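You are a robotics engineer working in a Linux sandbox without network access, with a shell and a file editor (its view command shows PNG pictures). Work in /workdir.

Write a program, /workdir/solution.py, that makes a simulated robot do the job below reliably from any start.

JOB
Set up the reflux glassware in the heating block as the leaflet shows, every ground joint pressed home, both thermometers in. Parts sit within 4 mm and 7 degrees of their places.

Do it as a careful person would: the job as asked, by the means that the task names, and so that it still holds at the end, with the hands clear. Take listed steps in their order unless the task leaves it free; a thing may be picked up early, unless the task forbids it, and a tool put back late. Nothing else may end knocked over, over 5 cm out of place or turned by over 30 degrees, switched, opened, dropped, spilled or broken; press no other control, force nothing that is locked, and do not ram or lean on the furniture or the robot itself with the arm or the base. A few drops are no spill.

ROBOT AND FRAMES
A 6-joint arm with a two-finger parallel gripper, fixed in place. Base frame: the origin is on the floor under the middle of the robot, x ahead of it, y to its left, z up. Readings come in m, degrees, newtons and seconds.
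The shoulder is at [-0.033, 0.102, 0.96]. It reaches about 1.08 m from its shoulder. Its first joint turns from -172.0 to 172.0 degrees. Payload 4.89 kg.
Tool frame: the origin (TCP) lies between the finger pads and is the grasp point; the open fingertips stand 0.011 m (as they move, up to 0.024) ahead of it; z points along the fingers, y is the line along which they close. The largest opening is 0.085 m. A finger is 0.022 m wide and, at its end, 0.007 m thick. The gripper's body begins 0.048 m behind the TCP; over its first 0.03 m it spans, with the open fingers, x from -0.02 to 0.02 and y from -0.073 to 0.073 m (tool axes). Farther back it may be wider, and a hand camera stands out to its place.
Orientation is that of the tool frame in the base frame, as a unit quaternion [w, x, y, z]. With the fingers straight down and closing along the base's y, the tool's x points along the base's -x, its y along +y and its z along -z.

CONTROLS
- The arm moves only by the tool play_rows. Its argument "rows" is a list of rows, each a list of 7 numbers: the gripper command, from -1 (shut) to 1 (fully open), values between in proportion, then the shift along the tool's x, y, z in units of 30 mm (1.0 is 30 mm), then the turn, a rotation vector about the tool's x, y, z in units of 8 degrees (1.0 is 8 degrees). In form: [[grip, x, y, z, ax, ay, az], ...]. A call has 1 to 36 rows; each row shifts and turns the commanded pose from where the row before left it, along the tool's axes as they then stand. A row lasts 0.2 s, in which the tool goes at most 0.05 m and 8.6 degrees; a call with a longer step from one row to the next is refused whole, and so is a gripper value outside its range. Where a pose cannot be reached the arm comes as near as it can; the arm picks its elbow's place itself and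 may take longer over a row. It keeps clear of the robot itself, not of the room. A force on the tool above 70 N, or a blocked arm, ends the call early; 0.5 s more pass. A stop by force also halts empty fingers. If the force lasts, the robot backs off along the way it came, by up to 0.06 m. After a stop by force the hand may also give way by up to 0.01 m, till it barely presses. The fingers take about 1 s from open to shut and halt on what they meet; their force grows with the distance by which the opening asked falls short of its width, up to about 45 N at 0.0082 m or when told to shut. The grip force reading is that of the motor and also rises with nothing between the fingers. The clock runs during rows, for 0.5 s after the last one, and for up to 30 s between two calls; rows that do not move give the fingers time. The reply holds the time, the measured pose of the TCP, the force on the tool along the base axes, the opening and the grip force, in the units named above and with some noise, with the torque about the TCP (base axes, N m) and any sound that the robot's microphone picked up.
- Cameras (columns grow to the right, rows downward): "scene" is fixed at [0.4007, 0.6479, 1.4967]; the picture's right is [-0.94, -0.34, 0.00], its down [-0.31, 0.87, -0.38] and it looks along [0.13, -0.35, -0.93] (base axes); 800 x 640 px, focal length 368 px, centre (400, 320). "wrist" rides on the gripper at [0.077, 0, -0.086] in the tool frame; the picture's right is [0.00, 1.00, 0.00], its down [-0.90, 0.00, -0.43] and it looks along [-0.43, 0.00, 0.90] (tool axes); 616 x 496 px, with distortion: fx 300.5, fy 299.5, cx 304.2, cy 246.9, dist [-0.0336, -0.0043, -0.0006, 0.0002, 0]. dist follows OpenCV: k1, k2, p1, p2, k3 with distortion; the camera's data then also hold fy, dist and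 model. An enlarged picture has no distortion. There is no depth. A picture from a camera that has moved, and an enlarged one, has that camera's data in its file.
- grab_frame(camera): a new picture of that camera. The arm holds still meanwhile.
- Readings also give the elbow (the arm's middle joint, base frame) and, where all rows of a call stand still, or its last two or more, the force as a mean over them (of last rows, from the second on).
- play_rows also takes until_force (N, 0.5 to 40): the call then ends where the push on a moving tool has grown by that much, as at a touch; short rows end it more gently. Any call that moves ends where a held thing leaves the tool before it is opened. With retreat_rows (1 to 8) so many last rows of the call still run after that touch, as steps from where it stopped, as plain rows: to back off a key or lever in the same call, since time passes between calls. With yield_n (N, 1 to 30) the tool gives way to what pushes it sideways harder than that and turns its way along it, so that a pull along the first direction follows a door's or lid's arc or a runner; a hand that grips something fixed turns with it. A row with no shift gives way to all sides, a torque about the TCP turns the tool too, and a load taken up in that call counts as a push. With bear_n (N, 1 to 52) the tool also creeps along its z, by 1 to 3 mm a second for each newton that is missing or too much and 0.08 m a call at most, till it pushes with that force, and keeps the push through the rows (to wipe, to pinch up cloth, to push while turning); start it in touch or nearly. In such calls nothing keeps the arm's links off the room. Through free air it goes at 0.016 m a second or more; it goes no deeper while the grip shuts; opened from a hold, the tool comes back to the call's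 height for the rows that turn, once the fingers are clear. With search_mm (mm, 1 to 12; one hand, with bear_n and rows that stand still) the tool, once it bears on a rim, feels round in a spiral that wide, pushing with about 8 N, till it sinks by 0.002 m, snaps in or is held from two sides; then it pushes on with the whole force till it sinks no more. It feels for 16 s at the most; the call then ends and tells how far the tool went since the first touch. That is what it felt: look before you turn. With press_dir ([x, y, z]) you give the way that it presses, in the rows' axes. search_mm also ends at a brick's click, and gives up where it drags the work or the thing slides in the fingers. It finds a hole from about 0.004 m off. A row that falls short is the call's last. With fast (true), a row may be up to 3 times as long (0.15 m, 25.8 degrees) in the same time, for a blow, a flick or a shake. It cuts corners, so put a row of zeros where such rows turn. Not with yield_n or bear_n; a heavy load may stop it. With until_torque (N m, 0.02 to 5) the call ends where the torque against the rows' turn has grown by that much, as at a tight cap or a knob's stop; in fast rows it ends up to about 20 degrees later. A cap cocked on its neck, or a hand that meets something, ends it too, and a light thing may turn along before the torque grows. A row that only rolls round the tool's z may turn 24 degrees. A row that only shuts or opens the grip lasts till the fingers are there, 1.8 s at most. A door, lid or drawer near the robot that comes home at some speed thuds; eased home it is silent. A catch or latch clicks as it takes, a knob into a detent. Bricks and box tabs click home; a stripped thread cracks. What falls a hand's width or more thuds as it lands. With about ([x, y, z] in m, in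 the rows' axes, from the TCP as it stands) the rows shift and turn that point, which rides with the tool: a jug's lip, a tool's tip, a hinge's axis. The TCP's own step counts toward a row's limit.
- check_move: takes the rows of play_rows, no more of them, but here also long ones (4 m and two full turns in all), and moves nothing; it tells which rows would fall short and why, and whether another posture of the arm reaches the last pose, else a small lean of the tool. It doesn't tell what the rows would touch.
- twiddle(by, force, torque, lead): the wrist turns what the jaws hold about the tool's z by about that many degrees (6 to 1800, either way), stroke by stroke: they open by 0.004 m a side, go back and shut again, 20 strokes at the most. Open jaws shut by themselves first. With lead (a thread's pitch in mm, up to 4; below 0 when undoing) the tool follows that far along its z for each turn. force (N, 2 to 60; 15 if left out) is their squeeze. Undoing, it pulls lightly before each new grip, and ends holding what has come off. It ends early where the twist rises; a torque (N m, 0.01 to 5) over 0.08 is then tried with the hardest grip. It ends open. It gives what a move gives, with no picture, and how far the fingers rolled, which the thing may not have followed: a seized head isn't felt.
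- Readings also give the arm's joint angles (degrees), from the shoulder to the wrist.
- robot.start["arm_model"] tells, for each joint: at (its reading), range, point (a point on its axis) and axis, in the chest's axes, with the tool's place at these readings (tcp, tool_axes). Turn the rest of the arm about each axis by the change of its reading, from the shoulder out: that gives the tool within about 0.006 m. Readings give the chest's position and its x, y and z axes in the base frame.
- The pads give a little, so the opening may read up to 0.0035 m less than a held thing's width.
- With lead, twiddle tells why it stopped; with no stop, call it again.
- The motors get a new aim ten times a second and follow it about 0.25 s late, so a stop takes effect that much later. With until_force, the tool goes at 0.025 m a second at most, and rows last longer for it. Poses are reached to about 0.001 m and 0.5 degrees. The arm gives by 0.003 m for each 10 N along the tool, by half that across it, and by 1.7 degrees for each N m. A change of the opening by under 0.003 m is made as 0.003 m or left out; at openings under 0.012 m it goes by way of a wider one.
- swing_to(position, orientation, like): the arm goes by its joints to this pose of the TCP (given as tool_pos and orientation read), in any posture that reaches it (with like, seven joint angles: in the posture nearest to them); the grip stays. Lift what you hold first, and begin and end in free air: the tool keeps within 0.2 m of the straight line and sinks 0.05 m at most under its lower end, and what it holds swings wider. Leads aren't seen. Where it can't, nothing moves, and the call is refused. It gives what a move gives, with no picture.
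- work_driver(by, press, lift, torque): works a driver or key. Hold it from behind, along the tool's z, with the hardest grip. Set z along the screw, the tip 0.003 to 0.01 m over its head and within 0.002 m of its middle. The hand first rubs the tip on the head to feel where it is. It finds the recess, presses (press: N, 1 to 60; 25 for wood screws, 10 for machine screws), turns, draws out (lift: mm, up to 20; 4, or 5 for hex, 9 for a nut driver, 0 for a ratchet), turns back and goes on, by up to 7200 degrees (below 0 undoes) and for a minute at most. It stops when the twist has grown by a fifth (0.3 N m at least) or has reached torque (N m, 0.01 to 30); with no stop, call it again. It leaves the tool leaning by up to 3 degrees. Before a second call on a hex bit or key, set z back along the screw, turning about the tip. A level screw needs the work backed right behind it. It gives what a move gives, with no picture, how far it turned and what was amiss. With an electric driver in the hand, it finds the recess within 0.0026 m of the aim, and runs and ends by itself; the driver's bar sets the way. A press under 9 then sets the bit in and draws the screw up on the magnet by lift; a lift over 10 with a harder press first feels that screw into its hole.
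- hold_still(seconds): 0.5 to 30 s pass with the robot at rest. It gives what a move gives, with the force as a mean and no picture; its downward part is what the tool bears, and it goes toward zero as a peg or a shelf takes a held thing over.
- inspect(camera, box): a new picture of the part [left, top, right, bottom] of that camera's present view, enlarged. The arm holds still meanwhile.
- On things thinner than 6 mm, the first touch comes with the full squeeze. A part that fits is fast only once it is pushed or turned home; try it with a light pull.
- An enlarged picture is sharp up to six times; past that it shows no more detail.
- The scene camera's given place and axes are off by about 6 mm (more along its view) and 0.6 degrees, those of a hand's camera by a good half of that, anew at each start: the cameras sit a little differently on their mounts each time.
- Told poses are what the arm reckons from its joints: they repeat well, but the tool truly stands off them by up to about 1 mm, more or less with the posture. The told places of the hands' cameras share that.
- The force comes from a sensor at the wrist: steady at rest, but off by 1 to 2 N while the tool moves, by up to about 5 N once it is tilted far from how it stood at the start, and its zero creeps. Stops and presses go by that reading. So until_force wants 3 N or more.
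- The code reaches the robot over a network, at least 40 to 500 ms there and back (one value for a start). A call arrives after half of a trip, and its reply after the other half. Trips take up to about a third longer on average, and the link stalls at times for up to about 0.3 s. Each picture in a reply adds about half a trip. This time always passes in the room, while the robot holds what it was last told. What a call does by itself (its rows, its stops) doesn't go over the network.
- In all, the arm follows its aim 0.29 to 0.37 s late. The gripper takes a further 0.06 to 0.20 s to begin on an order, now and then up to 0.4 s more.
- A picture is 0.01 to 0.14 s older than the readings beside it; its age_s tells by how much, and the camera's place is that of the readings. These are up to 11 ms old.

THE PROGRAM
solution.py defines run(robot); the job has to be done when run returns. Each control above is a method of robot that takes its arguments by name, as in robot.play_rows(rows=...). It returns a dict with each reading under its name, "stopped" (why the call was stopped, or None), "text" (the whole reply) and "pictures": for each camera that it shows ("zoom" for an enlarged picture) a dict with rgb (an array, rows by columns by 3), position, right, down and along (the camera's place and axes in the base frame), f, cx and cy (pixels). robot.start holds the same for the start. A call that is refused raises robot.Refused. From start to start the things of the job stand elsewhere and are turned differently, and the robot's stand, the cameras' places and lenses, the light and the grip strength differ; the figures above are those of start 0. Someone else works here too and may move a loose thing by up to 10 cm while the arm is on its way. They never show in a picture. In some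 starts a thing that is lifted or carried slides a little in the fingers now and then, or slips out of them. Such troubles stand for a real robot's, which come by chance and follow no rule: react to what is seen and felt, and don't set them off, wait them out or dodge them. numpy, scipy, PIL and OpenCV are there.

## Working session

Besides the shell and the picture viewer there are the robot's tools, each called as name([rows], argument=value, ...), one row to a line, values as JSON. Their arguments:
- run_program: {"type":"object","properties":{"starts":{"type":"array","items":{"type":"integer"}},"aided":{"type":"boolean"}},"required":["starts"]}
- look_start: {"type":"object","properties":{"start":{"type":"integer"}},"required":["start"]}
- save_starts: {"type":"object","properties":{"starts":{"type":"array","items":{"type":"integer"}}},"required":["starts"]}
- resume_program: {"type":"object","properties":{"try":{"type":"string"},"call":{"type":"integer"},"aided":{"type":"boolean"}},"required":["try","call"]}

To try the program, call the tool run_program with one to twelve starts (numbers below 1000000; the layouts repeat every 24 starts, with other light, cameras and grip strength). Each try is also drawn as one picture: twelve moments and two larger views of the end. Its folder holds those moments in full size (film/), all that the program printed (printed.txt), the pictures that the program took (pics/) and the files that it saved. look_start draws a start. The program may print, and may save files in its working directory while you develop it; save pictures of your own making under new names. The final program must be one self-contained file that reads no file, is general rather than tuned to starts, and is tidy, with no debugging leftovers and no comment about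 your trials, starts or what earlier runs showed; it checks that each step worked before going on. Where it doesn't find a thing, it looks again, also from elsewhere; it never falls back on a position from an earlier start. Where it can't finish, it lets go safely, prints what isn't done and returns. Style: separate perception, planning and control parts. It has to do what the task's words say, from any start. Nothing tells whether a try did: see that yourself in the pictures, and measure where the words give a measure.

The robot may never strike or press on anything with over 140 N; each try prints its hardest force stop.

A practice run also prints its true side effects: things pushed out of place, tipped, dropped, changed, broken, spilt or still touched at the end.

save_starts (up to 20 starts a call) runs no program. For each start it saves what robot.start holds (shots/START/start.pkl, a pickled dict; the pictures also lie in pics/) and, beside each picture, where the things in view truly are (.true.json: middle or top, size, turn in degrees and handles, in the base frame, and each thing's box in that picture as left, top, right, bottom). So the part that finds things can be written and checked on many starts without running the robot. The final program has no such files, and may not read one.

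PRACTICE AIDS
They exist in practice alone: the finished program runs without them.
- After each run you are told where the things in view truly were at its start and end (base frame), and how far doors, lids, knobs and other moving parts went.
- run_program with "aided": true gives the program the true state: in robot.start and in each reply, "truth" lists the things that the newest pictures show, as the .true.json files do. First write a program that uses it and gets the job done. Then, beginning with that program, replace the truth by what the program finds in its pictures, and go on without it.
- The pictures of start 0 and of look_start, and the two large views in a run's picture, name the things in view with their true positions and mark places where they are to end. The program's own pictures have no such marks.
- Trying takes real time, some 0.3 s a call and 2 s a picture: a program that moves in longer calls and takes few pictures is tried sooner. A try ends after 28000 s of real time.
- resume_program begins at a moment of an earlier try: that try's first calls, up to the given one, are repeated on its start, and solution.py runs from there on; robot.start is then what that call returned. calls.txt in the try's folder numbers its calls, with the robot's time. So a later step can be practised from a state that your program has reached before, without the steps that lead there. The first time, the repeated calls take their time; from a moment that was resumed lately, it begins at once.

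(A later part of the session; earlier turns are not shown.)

View /workdir/o.png

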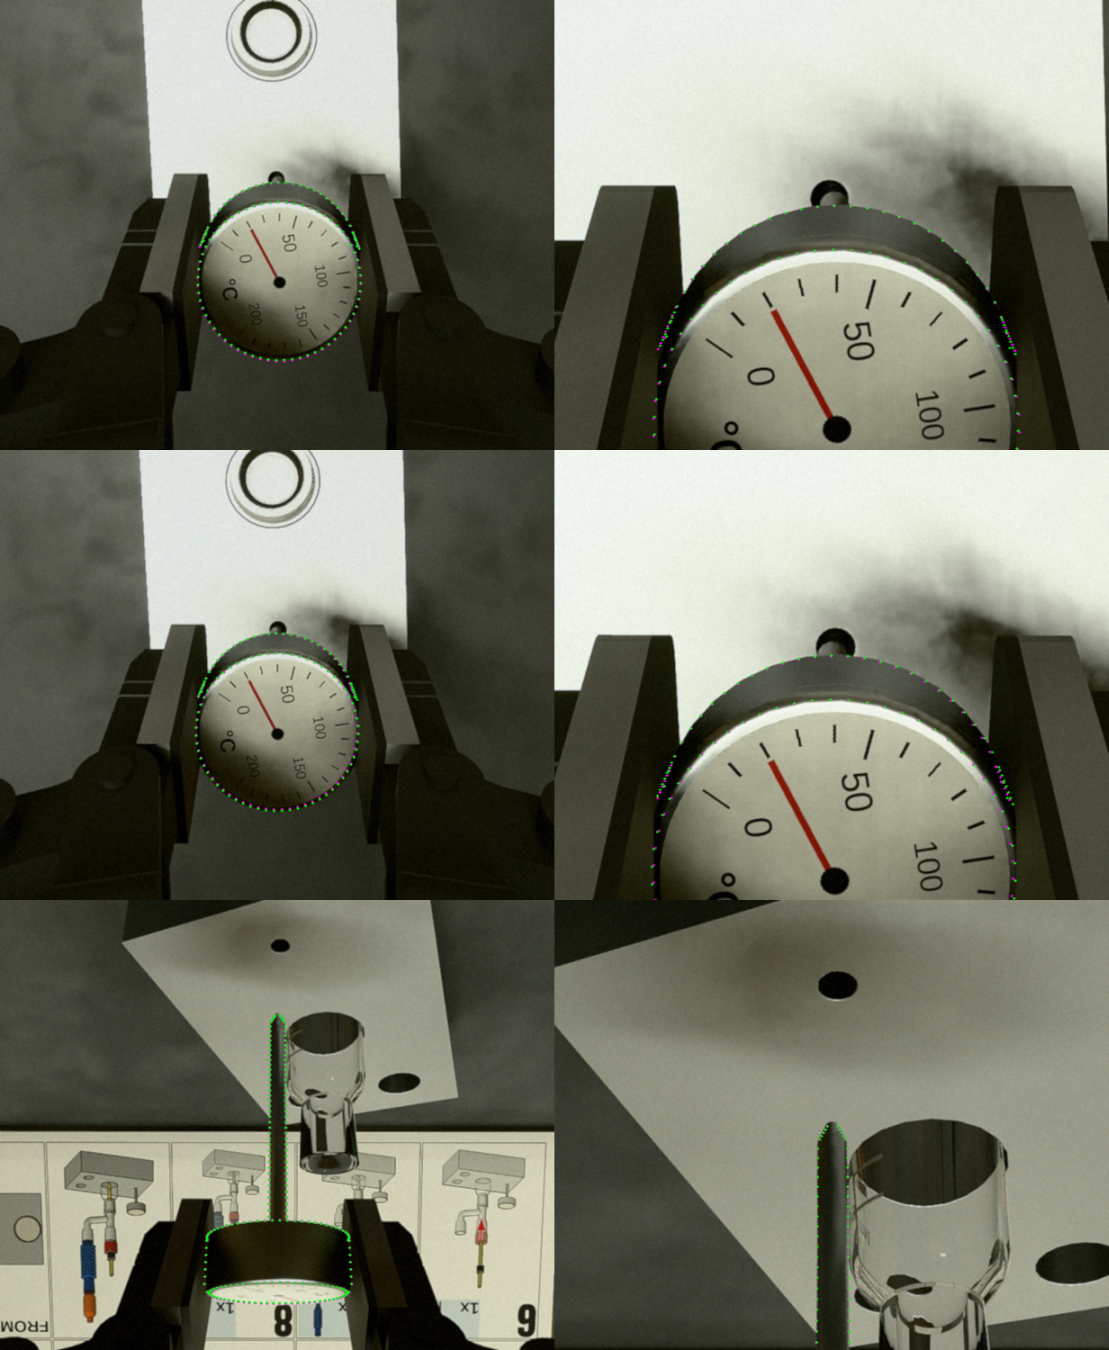

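```bash
cd /workdir && ls && wc -l src/*.py && cat src/e_plan.py
```

```text
before_wrap.py
build.py
cal.pkl
cal2.pkl
ch1.py
ch2.py
ch3.py
ch4.py
ch5.py
ch6.py
dev1.py
dev10.py
dev11.py
dev12.py
dev13.py
dev14.py
dev15.py
dev2.py
dev3.py
dev4.py
dev5.py
dev6.py
dev7.py
dev8.py
dev9.py
devlib.py
dial44.pkl
dims.py
e1.py
e10.py
e11.py
e12.py
e13.py
e14.py
e15.py
e16.py
e17.py
e18.py
e19.py
e2.py
e20.py
e21.py
e22.py
e23.py
e24.py
e25.py
e26.py
e27.py
e28.py
e3.py
e4.py
e5.py
e6.py
e7.py
e8.py
e9.py
ed.py
exp1.py
exp2.py
exp3.py
exp4.py
exp5.py
exp_common.py
faults.py
force.py
layouts.pkl
layouts2.pkl
lib0.py
mc.py
mc0.txt
mc1.txt
mcA.txt
mkexp.py
mont.py
o.png
o.txt
o1.txt
o2.txt
ortho.py
pics
plan.py
rp.py
runs
short.py
shots
solution.py
src
src_021
src_024
src_031
src_036
src_040
src_042
st.py
start0
t1.py
t2.py
t3.py
t4.py
t5.py
t6.py
tail_dev.py
v
v_101.png
v_12.png
v_20.png
verbose.txt
    88 src/a_head.py
   260 src/b_shapes.py
   206 src/c_vision.py
   426 src/d_find.py
   511 src/e_plan.py
   107 src/f_control.py
   630 src/g_job.py
  2228 total
# ======================================================================================
# Planning
# ======================================================================================

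CAMERA = Pose(np.array([[0, 1, 0], [-0.9025, 0, -0.4305], [-0.4305, 0, 0.9025]]).T,
              np.array([0.0768, 0, -0.0862]))        # the hand camera in the tool frame
FULL_OPENING = 0.085
HOVER = 0.024                                        # of a part's end over the mouth that it is to enter
PAD_HALF_WIDTH, PAD_LENGTH = 11 * MM, 37.5 * MM


def fingertip(opening):
    """How far ahead of the TCP the fingers end; they swing on links."""
    return 24.5 * MM - 57 * MM * (1 - np.sqrt(1 - ((opening / 2 - 6 * MM) / (57 * MM)) ** 2))


def hand_balls(opening):
    """Balls (x, y, z, radius) in the tool frame that fill the hand."""
    y, tip, wide = opening / 2 / MM, fingertip(opening) / MM, opening / FULL_OPENING
    finger = [(x, y + 3.3, tip - back, 3.3) for x in (-8, 0, 8) for back in np.arange(3, 38, 5)]
    finger += [(0, y + 6.5, tip - back, 6.5) for back in (13, 21, 29, 37)]
    for t in np.linspace(0, 1, 6):
        for side in (-1, 1):
            finger.append((7 * side, y + 24 + t * (32 + 10 * wide - y), tip - 48 - t * (tip + 14 + 26 * wide), 7))
            finger.append((11 * side, y + 7 + t * (6 - y), tip - 45 - t * (tip + 32), 7))
    finger += [(x, y + 15, tip - 45, 7) for x in (-5, 5)]
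    balls = finger + [(x, -y, z, r) for x, y, z, r in finger]
    balls += [(0, y, z, 21) for y in (-21, 0, 21) for z in (-69, -88)]
    balls += [(28 * np.cos(w), 28 * np.sin(w), -113, 11) for w in np.arange(10) * np.pi / 5]
    balls += [(0, 0, z, 41) for z in range(-140, -280, -25)]
    balls += [(79, y, -98, 19) for y in (-6, 6)] + [(62, 0, -110, 12), (48, 0, -117, 12)]
    balls += [(-40, y, z, 16) for y in (-8, 8) for z in (-93, -113)]
    return np.array(balls) * MM


def part_balls(name):
    """Balls in a part's frame that fill it."""
    return np.array([(x, 0, z, r) for x, low, high, r in PARTS[name].bulk
                     for z in np.linspace(min(low + r, (low + high) / 2), max(high - r, (low + high) / 2),
                                          int((high - low) / 8) + 1)]) * MM


def placed(balls, pose):
    return np.c_[pose.to_world(balls[:, :3]), balls[:, 3]]


def tool_axes(heading, lean):
    """Fingers down, the camera toward the heading; a lean above 0 lifts the camera's side."""
    x = UP * np.sin(lean) + level(heading) * np.cos(lean)
    z = level(heading) * np.sin(lean) - UP * np.cos(lean)
    return np.c_[x, np.cross(z, x), z]


class Arm:
    """Kinematics of the arm, with the elbow up and the wrist as at the start."""
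    UPPER, FORE, OFFSET, WRIST, TOOL = 0.425, 0.392, 0.134, 0.1, 0.242
    LOW = np.array([-165, -85, 10, -58, 25, -171]) * DEG
    HIGH = np.array([165, 105, 158, 262, 155, 171]) * DEG

    def __init__(self, start):
        self.base = np.array(start['chest position']) + start['arm_model']['point'][0]

    def joints(self, pose, slack=0.0):
        """Joint angles for the pose of the tool, or None where it is out of reach."""
        x, y, z = pose.R.T
        wrist = pose.p - self.TOOL * z - self.base
        q1 = heading_of(wrist) - np.arcsin(min(1.0, self.OFFSET / np.hypot(*wrist[:2])))
        ahead, left = level(q1), level(q1 + np.pi / 2)
        link = unit(np.cross(z, left))
        out, up = (wrist - self.WRIST * link) @ ahead, wrist[2] - self.WRIST * link[2]
        cos = (out ** 2 + up ** 2 - self.UPPER ** 2 - self.FORE ** 2) / (2 * self.UPPER * self.FORE)
        if abs(cos) > 1:
            return None
        q3 = np.arccos(cos)
        q2 = np.arctan2(out, up) - np.arctan2(self.FORE * np.sin(q3), self.UPPER + self.FORE * cos)
        q = np.array([q1, q2, q3, q2 + q3 + np.arctan2(link[2], link @ ahead), np.arccos(z @ left),
                      np.arctan2(y @ link, -x @ link)])
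        return q if ((q > self.LOW - slack) & (q < self.HIGH + slack)).all() else None

    def chain(self, q):
        """The pose of the tool, and balls that fill the arm."""
        ahead, left = level(q[0]), level(q[0] + np.pi / 2)
        elbow = self.base + self.UPPER * (np.sin(q[1]) * ahead + np.cos(q[1]) * UP)
        wrist = elbow + self.FORE * (np.sin(q[1] + q[2]) * ahead + np.cos(q[1] + q[2]) * UP)
        pitch = q[3] - q[1] - q[2]
        link = np.cos(pitch) * ahead + np.sin(pitch) * UP
        z = np.cos(q[4]) * left + np.sin(q[4]) * np.cross(left, link)
        x = -np.cos(q[5]) * link - np.sin(q[5]) * np.cross(z, link)
        corner = wrist + self.OFFSET * left
        limbs = [(self.base + 0.138 * left, elbow + 0.138 * left, 0.065, 8), (elbow, wrist, 0.05, 12),
                 (wrist - 0.02 * left, corner, 0.046, 5), (corner - 0.02 * link, corner + self.WRIST * link, 0.046, 4)]
        balls = np.vstack([np.c_[np.linspace(a, b, n), np.full(n, r)] for a, b, r, n in limbs])
        return Pose(np.c_[x, np.cross(z, x), z], corner + self.WRIST * link + self.TOOL * z), balls

    def strain(self, q):
        """0 in easy postures, growing to 1 at the end of a joint's range."""
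        room = np.minimum(q - self.LOW, self.HIGH - q) / (np.array([20, 20, 35, 20, 25, 15]) * DEG)
        return float(np.clip(1 - room, 0, 1).max())


@dataclass
class Bench:
    """What is known of the bench and the things on it."""
    frame: Pose                                    # the middle of its front edge, with x ahead
    things: dict = field(default_factory=dict)     # name: pose
    mounted: list = field(default_factory=list)    # the parts that are in place

    @property
    def height(self):
        return self.frame.p[2]

    def distance(self, points, without=()):
        """Distance from each point to the nearest thing, or to the wall at the bench's right end."""
        found = [self.frame.to_local(points)[:, 1] + BENCH_WIDTH / 2]
        found += [distance_to(name, pose, points) for name, pose in self.things.items() if name not in without]
        return np.min(found, 0)

    def gap(self, balls, without=()):
        return float((self.distance(balls[:, :3], without) - balls[:, 3]).min())

    def headroom(self, balls):
        return float((balls[:, 2] - balls[:, 3]).min() - self.height)

    def floor(self, points):
        """The height of the bench, the block or a rack under each point."""
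        heights = np.full(len(points), self.height)
        for name in set(self.things) & set(FURNITURE):
            corner = np.array(FURNITURE[name][0][1]) * MM
            heights += corner[2] * (np.abs(self.things[name].to_local(points)) < corner)[:, :2].all(1)
        return heights

    def place_block(self, block):
        """Notes where the block is, and with it all that stands in it."""
        motion = block @ self.things.get('block', block).inverse()
        self.things.update({name: motion @ self.things[name] for name in self.mounted}, block=block)

    def place_stack(self, vial):
        """Notes where the vial is, and with it all that it carries."""
        self.things.update({name: vial @ pose for name, pose in stack_of(self.mounted).items()})

    def put_in(self, name, seat):
        self.mounted.append(name)
        self.things[name] = seat
        if name == 'head':
            self.place_stack(Pose(seat.R, self.things['vial'].p))

    def riders(self, name):
        return [other for other in self.mounted if PARTS[other].carrier == name]

    def take_out(self, name):
        """Notes that a part is no longer in its place, nor what it carried."""
        for rider in self.riders(name):
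            self.take_out(rider)
        self.mounted.remove(name)
        del self.things[name]

    def askew(self):
        """The turn that would make the side neck point to the spare holes."""
        if 'head' not in self.mounted:
            return 0.0
        return wrap(heading_of(self.things['block'].R[:, 0]) - heading_of(self.things['head'].R[:, 0]))

    def seat(self, name, heading=0.0):
        """The pose of a part that is in place, turned by the heading from how the leaflet shows it."""
        part = PARTS[name]
        carrier = self.things[part.carrier]
        origin = carrier.to_world(np.array(part.mouth) * MM) - carrier.axis * part.depth * MM
        ahead = self.things['block'].R[:, 0]
        y = unit(np.cross(carrier.axis, ahead))
        return Pose(np.c_[np.cross(y, carrier.axis), y, carrier.axis] @ turn(UP * heading), origin)


def lift_off(name, pose):
    """The straight lift that takes a part clear of where it rests."""
    return 0.052 * pose.axis if racked(name, pose) else 0.04 * UP


def next_aim(missed, sideways):
    """Where to try next for a mouth that was not at the missed offsets; it may be farther off sideways."""
    span = np.arange(-6, 6.1, 0.25) * MM
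    offsets = np.stack(np.meshgrid(span, span, indexing='ij'), -1)
    spread = ((offsets ** 2).sum(2) - 0.5 * (offsets @ sideways) ** 2) / (0.8 * MM) ** 2
    odds = (1 + spread / 3) ** -2.5
    for offset in missed:
        odds *= 1.02 - np.exp(-(np.linalg.norm(offsets - offset, axis=2) / (1.1 * MM)) ** 6)
    caught = cv2.GaussianBlur(odds, (0, 0), 2.5)
    return offsets[np.unravel_index(caught.argmax(), caught.shape)]


@dataclass(frozen=True)
class Grasp:
    tool: Pose         # where the tool is when it grips
    part: Pose         # the part in the tool frame
    width: float
    opening: float     # of the fingers on the way in and out
    entry: np.ndarray  # from the grip to where the way in begins
    cost: float


class Planner:
    """Chooses paths, views, grasps and places that the arm reaches without touching anything."""

    def __init__(self, arm, bench):
        self.arm, self.bench = arm, bench
        self.shunned = []      # poses of the tool at which a grip has failed

    def body(self, q, balls):
        pose, limbs = self.arm.chain(q)
        return np.vstack([placed(balls, pose), limbs])

    def room(self, poses, balls, without=(), slack=0.0):
        """The least gap of hand and arm to the things over these poses; -1 if one is out of reach."""
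        joints = [self.arm.joints(pose, slack) for pose in poses]
        if any(q is None for q in joints):
            return -1.0
        body = np.vstack([self.body(q, balls) for q in joints])
        return min(self.bench.gap(body, without), self.bench.headroom(body[body[:, 3] > 0.04]) - 0.01)

    # ---- paths

    def route(self, start, goal, balls):
        """Poses of the tool from start to goal, over the top of whatever stands between them."""
        slack = 5 * DEG
        ends = [self.arm.joints(pose, slack) for pose in (start, goal)]
        if any(q is None for q in ends):
            return None
        bodies = [self.body(q, balls) for q in ends]
        at_ends = [min(self.bench.gap(body), self.bench.headroom(body)) for body in bodies]
        lifts = ((0, 0), (0.04, 0), (0.09, 0), (0.07, 0.05), (0.15, 0.02), (0.15, 0.1), (0.24, 0.06), (0.24, 0.16),
                 (0.34, 0.14), (0.34, 0.28), (0.45, 0.3))

        def line(a, b):
            steps = int(np.abs(b - a).max() / (1.5 * DEG)) + 1
            return list(np.linspace(a, b, steps + 1))

        def clear(joints, needed):
            """needed(i): the gap that the i-th posture has to keep."""
            for i in sorted(range(0, len(joints), 2), key=lambda i: (i * 7) % 16):
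                body = self.body(joints[i], balls)
                if min(self.bench.gap(body), self.bench.headroom(body)) < needed(i):
                    return False
            return True

        for margin in (0.03, 0.012):
            ways = []
            for pose, q, gap in zip((start, goal), ends, at_ends):
                inward = -level(heading_of(pose.p - self.arm.base))
                raised = [(up + back, self.arm.joints(pose.shifted(UP * up + inward * back), slack))
                          for up, back in lifts]
                least = min(margin, 0.6 * gap - MM if gap > 0 else gap - MM)
                ways.append([(cost, line(q, top)) for cost, top in raised
                             if top is not None and clear(line(q, top), lambda i: least)])
            pairs = sorted(((a + b, out, back) for a, out in ways[0] for b, back in ways[1]), key=lambda pair: pair[0])
            for cost, out, back in pairs:
                across = line(out[-1], back[-1])
                near = cost == 0 and np.linalg.norm(start.p - goal.p) < 0.03 and len(across) < 12
                needed = min(margin, 0.6 * min(at_ends)) if near else margin
                if clear(across, lambda i: needed):
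                    return [self.arm.chain(q)[0] for q in out + across + back[::-1]][:-1] + [goal]
        return None

    def way_out(self, tool, balls):
        """Where the hand can go straight from a tight spot."""
        ways = [0.05 * unit(UP * share - tool.axis * (1 - share)) for share in (0, 0.25, 0.5, 0.75, 1)]

        def merit(way):
            gaps = [self.room([tool.shifted(way * t)], balls, slack=5 * DEG) for t in (0.15, 0.3, 0.5, 0.75, 1)]
            return min(min(gaps), 3 * MM) + 0.1 * gaps[-1]
        return tool.shifted(max(ways, key=merit))

    # ---- views

    def viewpoint(self, now, point, distance, slant, balls, avoid=(), subject=(), heading=None):
        """A pose from which the hand camera sees the point at about that slant from the vertical.

        avoid: earlier lines of sight, from which this one should differ.
        """
        here = self.arm.joints(now, 10 * DEG)
        options = []
        for way in np.arange(0, 360, 15) * DEG if heading is None else heading + np.arange(-60, 61, 15) * DEG:
            for lean in np.arange(-45, 51, 5) * DEG:
                axes = tool_axes(way, lean)
                sight = axes @ turn([0, 10 * DEG, 0]) @ CAMERA.axis
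                for far in (distance, distance + 0.06, distance + 0.14):
                    pose = Pose(axes, point - far * sight - axes @ CAMERA.p)
                    q = self.arm.joints(pose)
                    if q is None:
                        continue
                    cost = abs(angle_between(sight, -UP) - slant) / (10 * DEG) + (far - distance) / 0.05
                    cost += self.arm.strain(q) + (0 if here is None else 0.4 * np.abs(q - here).max())
                    cost += sum(max(0.0, 1 - angle_between(sight, old) / (50 * DEG)) * 6 for old in avoid)
                    cost += 0 if heading is None else 4 * abs(way - heading)
                    options.append((cost, q, pose))
        options.sort(key=lambda option: option[0])
        best = None
        for cost, q, pose in options:
            if best is not None and cost > best[0]:
                break
            body = self.body(q, balls)
            if min(self.bench.gap(body), self.bench.headroom(body)) < 0.03:
                continue
            eye = pose.to_world(CAMERA.p)
            ray = point + np.linspace(0.02, 0.2, 19)[:, None] * unit(eye - point)
            passes = self.bench.distance(ray, (*subject, *UNSEEN)).min()
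            cost += 4 * max(0.0, 1 - passes / 0.02)
            if best is None or cost < best[0]:
                best = cost, pose
        return None if best is None else best[1]

    # ---- grasps

    def grip_pose(self, name, pose, hold, axes):
        """The tool with these axes, placed so that the pads lie along that stretch of the part."""
        x, low, high, width = np.array(hold) * MM
        tip = fingertip(width)
        middle = pose.to_world([x, 0, (low + high) / 2])
        corners = np.array([(sx * PAD_HALF_WIDTH, sy * (width / 2 + 12 * MM), tip) for sx in (-1, 1) for sy in (-1, 1)])
        line = np.linspace(-0.04, 0.04, 161)
        tool = Pose(axes, middle - axes[:, 2] * (tip - 13 * MM))
        for _ in range(3):
            tips = tool.to_world(corners)
            lack = (self.bench.floor(tips) + 1.8 * MM - tips[:, 2]).max()
            tool = tool.shifted(UP * max(lack, 0.0))
            v = tool.to_local(middle + line[:, None] * pose.axis)
            on_pad = (np.abs(v[:, 0]) < PAD_HALF_WIDTH) & (v[:, 2] < tip) & (v[:, 2] > tip - PAD_LENGTH)
            if on_pad.sum() < 16:
                return None
            slide = -line[on_pad].mean()
            if x == 0 and hold == PARTS[name].holds[0]:
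                slide = max(slide, PARTS[name].floor * MM - pose.to_local(tool.to_world(corners))[:, 2].min())
            tool = tool.shifted(slide * pose.axis)
        return tool

    def failures_near(self, tool):
        return sum(np.linalg.norm(tool.p - other.p) < 0.015
                   and np.linalg.norm(turn_vector(tool.R @ other.R.T)) < 18 * DEG for other in self.shunned)

    def side_grips(self, name, pose, holds):
        """Ways to close the fingers across the part's axis: (tool, width, cost)."""
        frames = []
        if abs(pose.axis[2]) > 0.5:
            headings = np.arange(0, 360, 15) * DEG
            if name == 'head':
                headings = heading_of(pose.R[:, 0]) + np.array([0, 180, 20, -20, 160, 200]) * DEG
            straighten = turn(np.cross(UP, pose.axis * np.sign(pose.axis[2])))
            frames += [(straighten @ tool_axes(way, lean * DEG), abs(lean) / 15)
                       for way in headings for lean in (0, -12, 12, -25, 25, 45, 60)]
        if abs(pose.axis[2]) < 0.95:
            frames += [(turn(pose.axis * roll * DEG) @ tool_axes(way, lean * DEG), abs(roll) / 7)
                       for way in heading_of(pose.axis) + np.array([0, np.pi])
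                       for lean in (-30, -20, -10, 0, 10, 20, 30, 37, 45, 52, 60)
                       for roll in (0, -10, 10, -20, 20)]
        return [(self.grip_pose(name, pose, hold, axes), hold[3] * MM, cost + 2.5 * rank)
                for rank, hold in enumerate(holds) for axes, cost in frames]

    def end_grips(self, name, pose):
        """Ways to take a short part that lies flat by its two ends: (tool, width, cost)."""
        length, found = PARTS[name].top, []
        if length < FULL_OPENING - 6 * MM and abs(pose.axis[2]) < 0.1:
            middle = pose.to_world(UP * length / 2)
            height = middle[2] - self.bench.floor(middle[None])[0] - 1.8 * MM
            for way, lean, aside in product((90, -90), np.array([0, -12, 12, -25, 25]) * DEG, (0, -4, 4, -7, 7, -9, 9)):
                axes = tool_axes(heading_of(pose.axis) + way * DEG, lean)
                centre = aside * MM * axes[:, 0]
                beyond = (height + centre[2] - PAD_HALF_WIDTH * abs(np.sin(lean))) / np.cos(lean)
                tool = Pose(axes, middle + centre + axes[:, 2] * (beyond - fingertip(length)))
                if beyond > 2 * MM:
                    found.append((tool, length, 2.5 + 4 * abs(lean) + (aside / 6) ** 2))
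        return found

    def way_in(self, name, pose, tool, width):
        """The roomiest way for the open fingers to that grip: (how tight, opening, entry) or None."""
        best = None
        for opening in np.minimum(width + np.array([14, 7]) * MM, FULL_OPENING):
            balls = hand_balls(opening)
            if self.bench.headroom(placed(balls[balls[:, 3] > 10 * MM], tool)) < 8 * MM:
                continue
            for entry in (0.035 * UP, -0.04 * tool.axis):
                way = [tool.shifted(entry * t) for t in (0, 0.3, 0.6, 1)]
                gap = self.room(way, balls, (name,))
                body = np.vstack([placed(balls, step) for step in way])
                own = (distance_to(name, pose, body[:, :3]) - body[:, 3]).min()
                tight = 3 * max(0.0, 1 - gap / (12 * MM)) ** 2 + 2 * max(0.0, 1 - own / (6 * MM))
                if min(gap, own) > 1.5 * MM and (best is None or tight < best[0]):
                    best = tight, opening, entry
            if best is not None and best[0] < 0.5:
                break
        return best

    def grasps(self, name, pose, any_hold=False):
        """Grasps that can be made on the part as it lies or stands, the cheapest first."""
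        holds, found = PARTS[name].holds, []
        grips = self.side_grips(name, pose, holds if any_hold else holds[:1])
        for tool, width, cost in grips + (self.end_grips(name, pose) if any_hold else []):
            q = None if tool is None else self.arm.joints(tool)
            if q is None or self.arm.joints(tool.shifted(lift_off(name, pose))) is None:
                continue
            way = self.way_in(name, pose, tool, width)
            if way is not None:
                tight, opening, entry = way
                cost += tight + self.arm.strain(q) + 2 * self.failures_near(tool)
                found.append(Grasp(tool, tool.inverse() @ pose, width, opening, entry, cost))
        return sorted(found, key=lambda grasp: grasp.cost)

    # ---- places

    def mounting(self, name, held, opening):
        """The best turn about its axis at which the held part can be put in: (cost, heading) or None."""
        part, balls = PARTS[name], hand_balls(opening)
        rise = part.depth * MM + HOVER
        best = None
        for heading in np.arange(0, 360, 10) * DEG:
            pose = self.bench.seat(name, heading)
            tool = pose @ held.inverse()
            q = self.arm.joints(tool)
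            if q is None:
                continue
            cost = 1.5 * self.arm.strain(q)
            if name == 'head':
                cost += 0.5 * abs(wrap(heading))
                dial = self.bench.things['dial'].to_world(part_balls('dial')[:, :3])
                if distance_to('head', pose, dial).min() < 0.025:
                    continue
            if best is not None and cost > best[0]:
                continue
            way = [tool.shifted(UP * rise * t) for t in (0, 0.3, 0.6, 1)]
            gap = self.room(way, balls, (name, part.carrier))
            body = placed(balls, tool)
            if gap < 3 * MM or self.bench.headroom(body) < 8 * MM:
                continue
            if (distance_to(part.carrier, self.bench.things[part.carrier], body[:, :3]) - body[:, 3]).min() < MM:
                continue
            cost += 3 * max(0.0, 1 - gap / 0.02) ** 2
            if best is None or cost < best[0]:
                best = cost, heading
        return best

    def grasp_to_mount(self, name, pose):
        """The best grasp from which the part can be put straight into its place, or None."""
        best = None
        for grasp in self.grasps(name, pose):
            lean = angle_between(grasp.part.axis, [0, 0, -1])
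            cost = grasp.cost + max(0.0, lean - 38 * DEG) / (15 * DEG)
            if lean > 95 * DEG or (best is not None and cost > best[0]):
                continue
            place = self.mounting(name, grasp.part, grasp.width + 10 * MM)
            if place is not None and (best is None or cost + place[0] < best[0]):
                best = cost + place[0], grasp
        return best

    def pressing(self, name):
        """The tool with its shut fingertips on the top of a mounted part, or None."""
        top = self.bench.things[name].to_world(UP * PARTS[name].top)
        options = []
        for heading, lean in product(np.arange(0, 360, 20) * DEG, np.array([0, 10, -10, 20, -20]) * DEG):
            axes = tool_axes(heading, lean)
            tool = Pose(axes, top - axes[:, 2] * fingertip(0))
            gap = self.room([tool.shifted(UP * rise) for rise in (-0.004, 0.02)], hand_balls(0), (name,))
            if gap > 3 * MM:
                options.append((self.arm.strain(self.arm.joints(tool)) + 10 * abs(lean) - min(gap, 0.02) / 0.01, tool))
        return min(options, key=lambda option: option[0])[1] if options else None

    def turning(self, name, angle):
        """A grasp on a mounted part and the path that turns the glassware by as much of the angle as it can."""
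        vial = self.bench.things['vial']
        riders = [other for other in self.bench.mounted if other != 'dial']
        grasps = self.grasps(name, self.bench.things[name])
        for share, grasp in product((1, 0.5, 0.25), grasps):
            path = [grasp.tool.turned(vial.axis * angle * t, vial.p) for t in np.linspace(0, share, 13)[1:]]
            if self.room(path, hand_balls(grasp.opening), riders) > 4 * MM:
                return grasp, path
        return None

    def free_places(self, name, rests):
        """Poses in which a part can rest on free stretches of the bench, the handiest first."""
        spots = grid(self.bench.frame, np.arange(0.08, 0.42, 0.02), np.arange(-0.48, 0.49, 0.02))
        room = self.bench.distance(spots + UP * 0.02, (name,))
        reach = np.linalg.norm((spots - self.arm.base)[:, :2], axis=1)
        cost = 5 * np.maximum(0, 1 - room / 0.13) + np.abs(reach - 0.72) / 0.1
        cost[room < PARTS[name].length / 2 + 0.015] = np.inf
        for _ in range(5):
            if cost.min() == np.inf:
                return
            spot = spots[cost.argmin()]
            cost[np.linalg.norm(spots - spot, axis=1) < 0.08] = np.inf
            for angle, rest in product((0, 35, -35, 70, -70, 105, -105), rests):
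                if rest[0] < 180:
                    yield resting(name, rest, heading_of(self.arm.base - spot) + angle * DEG).shifted(spot)

    def laying(self, name, held, opening, place):
        """The tool's pose that rests the held part in that place, or None."""
        balls = hand_balls(opening)
        rolls = [0.0] if name == 'head' else np.arange(0, 360, 15) * DEG
        tools = [place @ upright([0, 0, 0], roll) @ held.inverse() for roll in rolls]
        for tool in sorted(tools, key=lambda tool: tool.axis[2] - 0.2 * tool.R[2, 0])[:6]:
            body = placed(balls, tool)
            if self.bench.headroom(body) > 0.5 * MM and self.bench.headroom(body[body[:, 3] > 10 * MM]) > 8 * MM \
                    and self.room([tool, tool.shifted(UP * 0.04)], balls, (name,)) > 6 * MM:
                return tool
        return None

    def relaying(self, name, pose, limit):
        """A grasp and a new place for a part, from which mounting it costs under the limit; or None."""
        grasps = self.grasps(name, pose, any_hold=True)
        for place in self.free_places(name, PARTS[name].rests):
            grasp = next((grasp for grasp in grasps[:40] if self.laying(name, grasp.part, grasp.opening, place)), None)
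            if grasp is not None and (self.grasp_to_mount(name, place) or [np.inf])[0] < limit:
                return grasp, place
        return None
```

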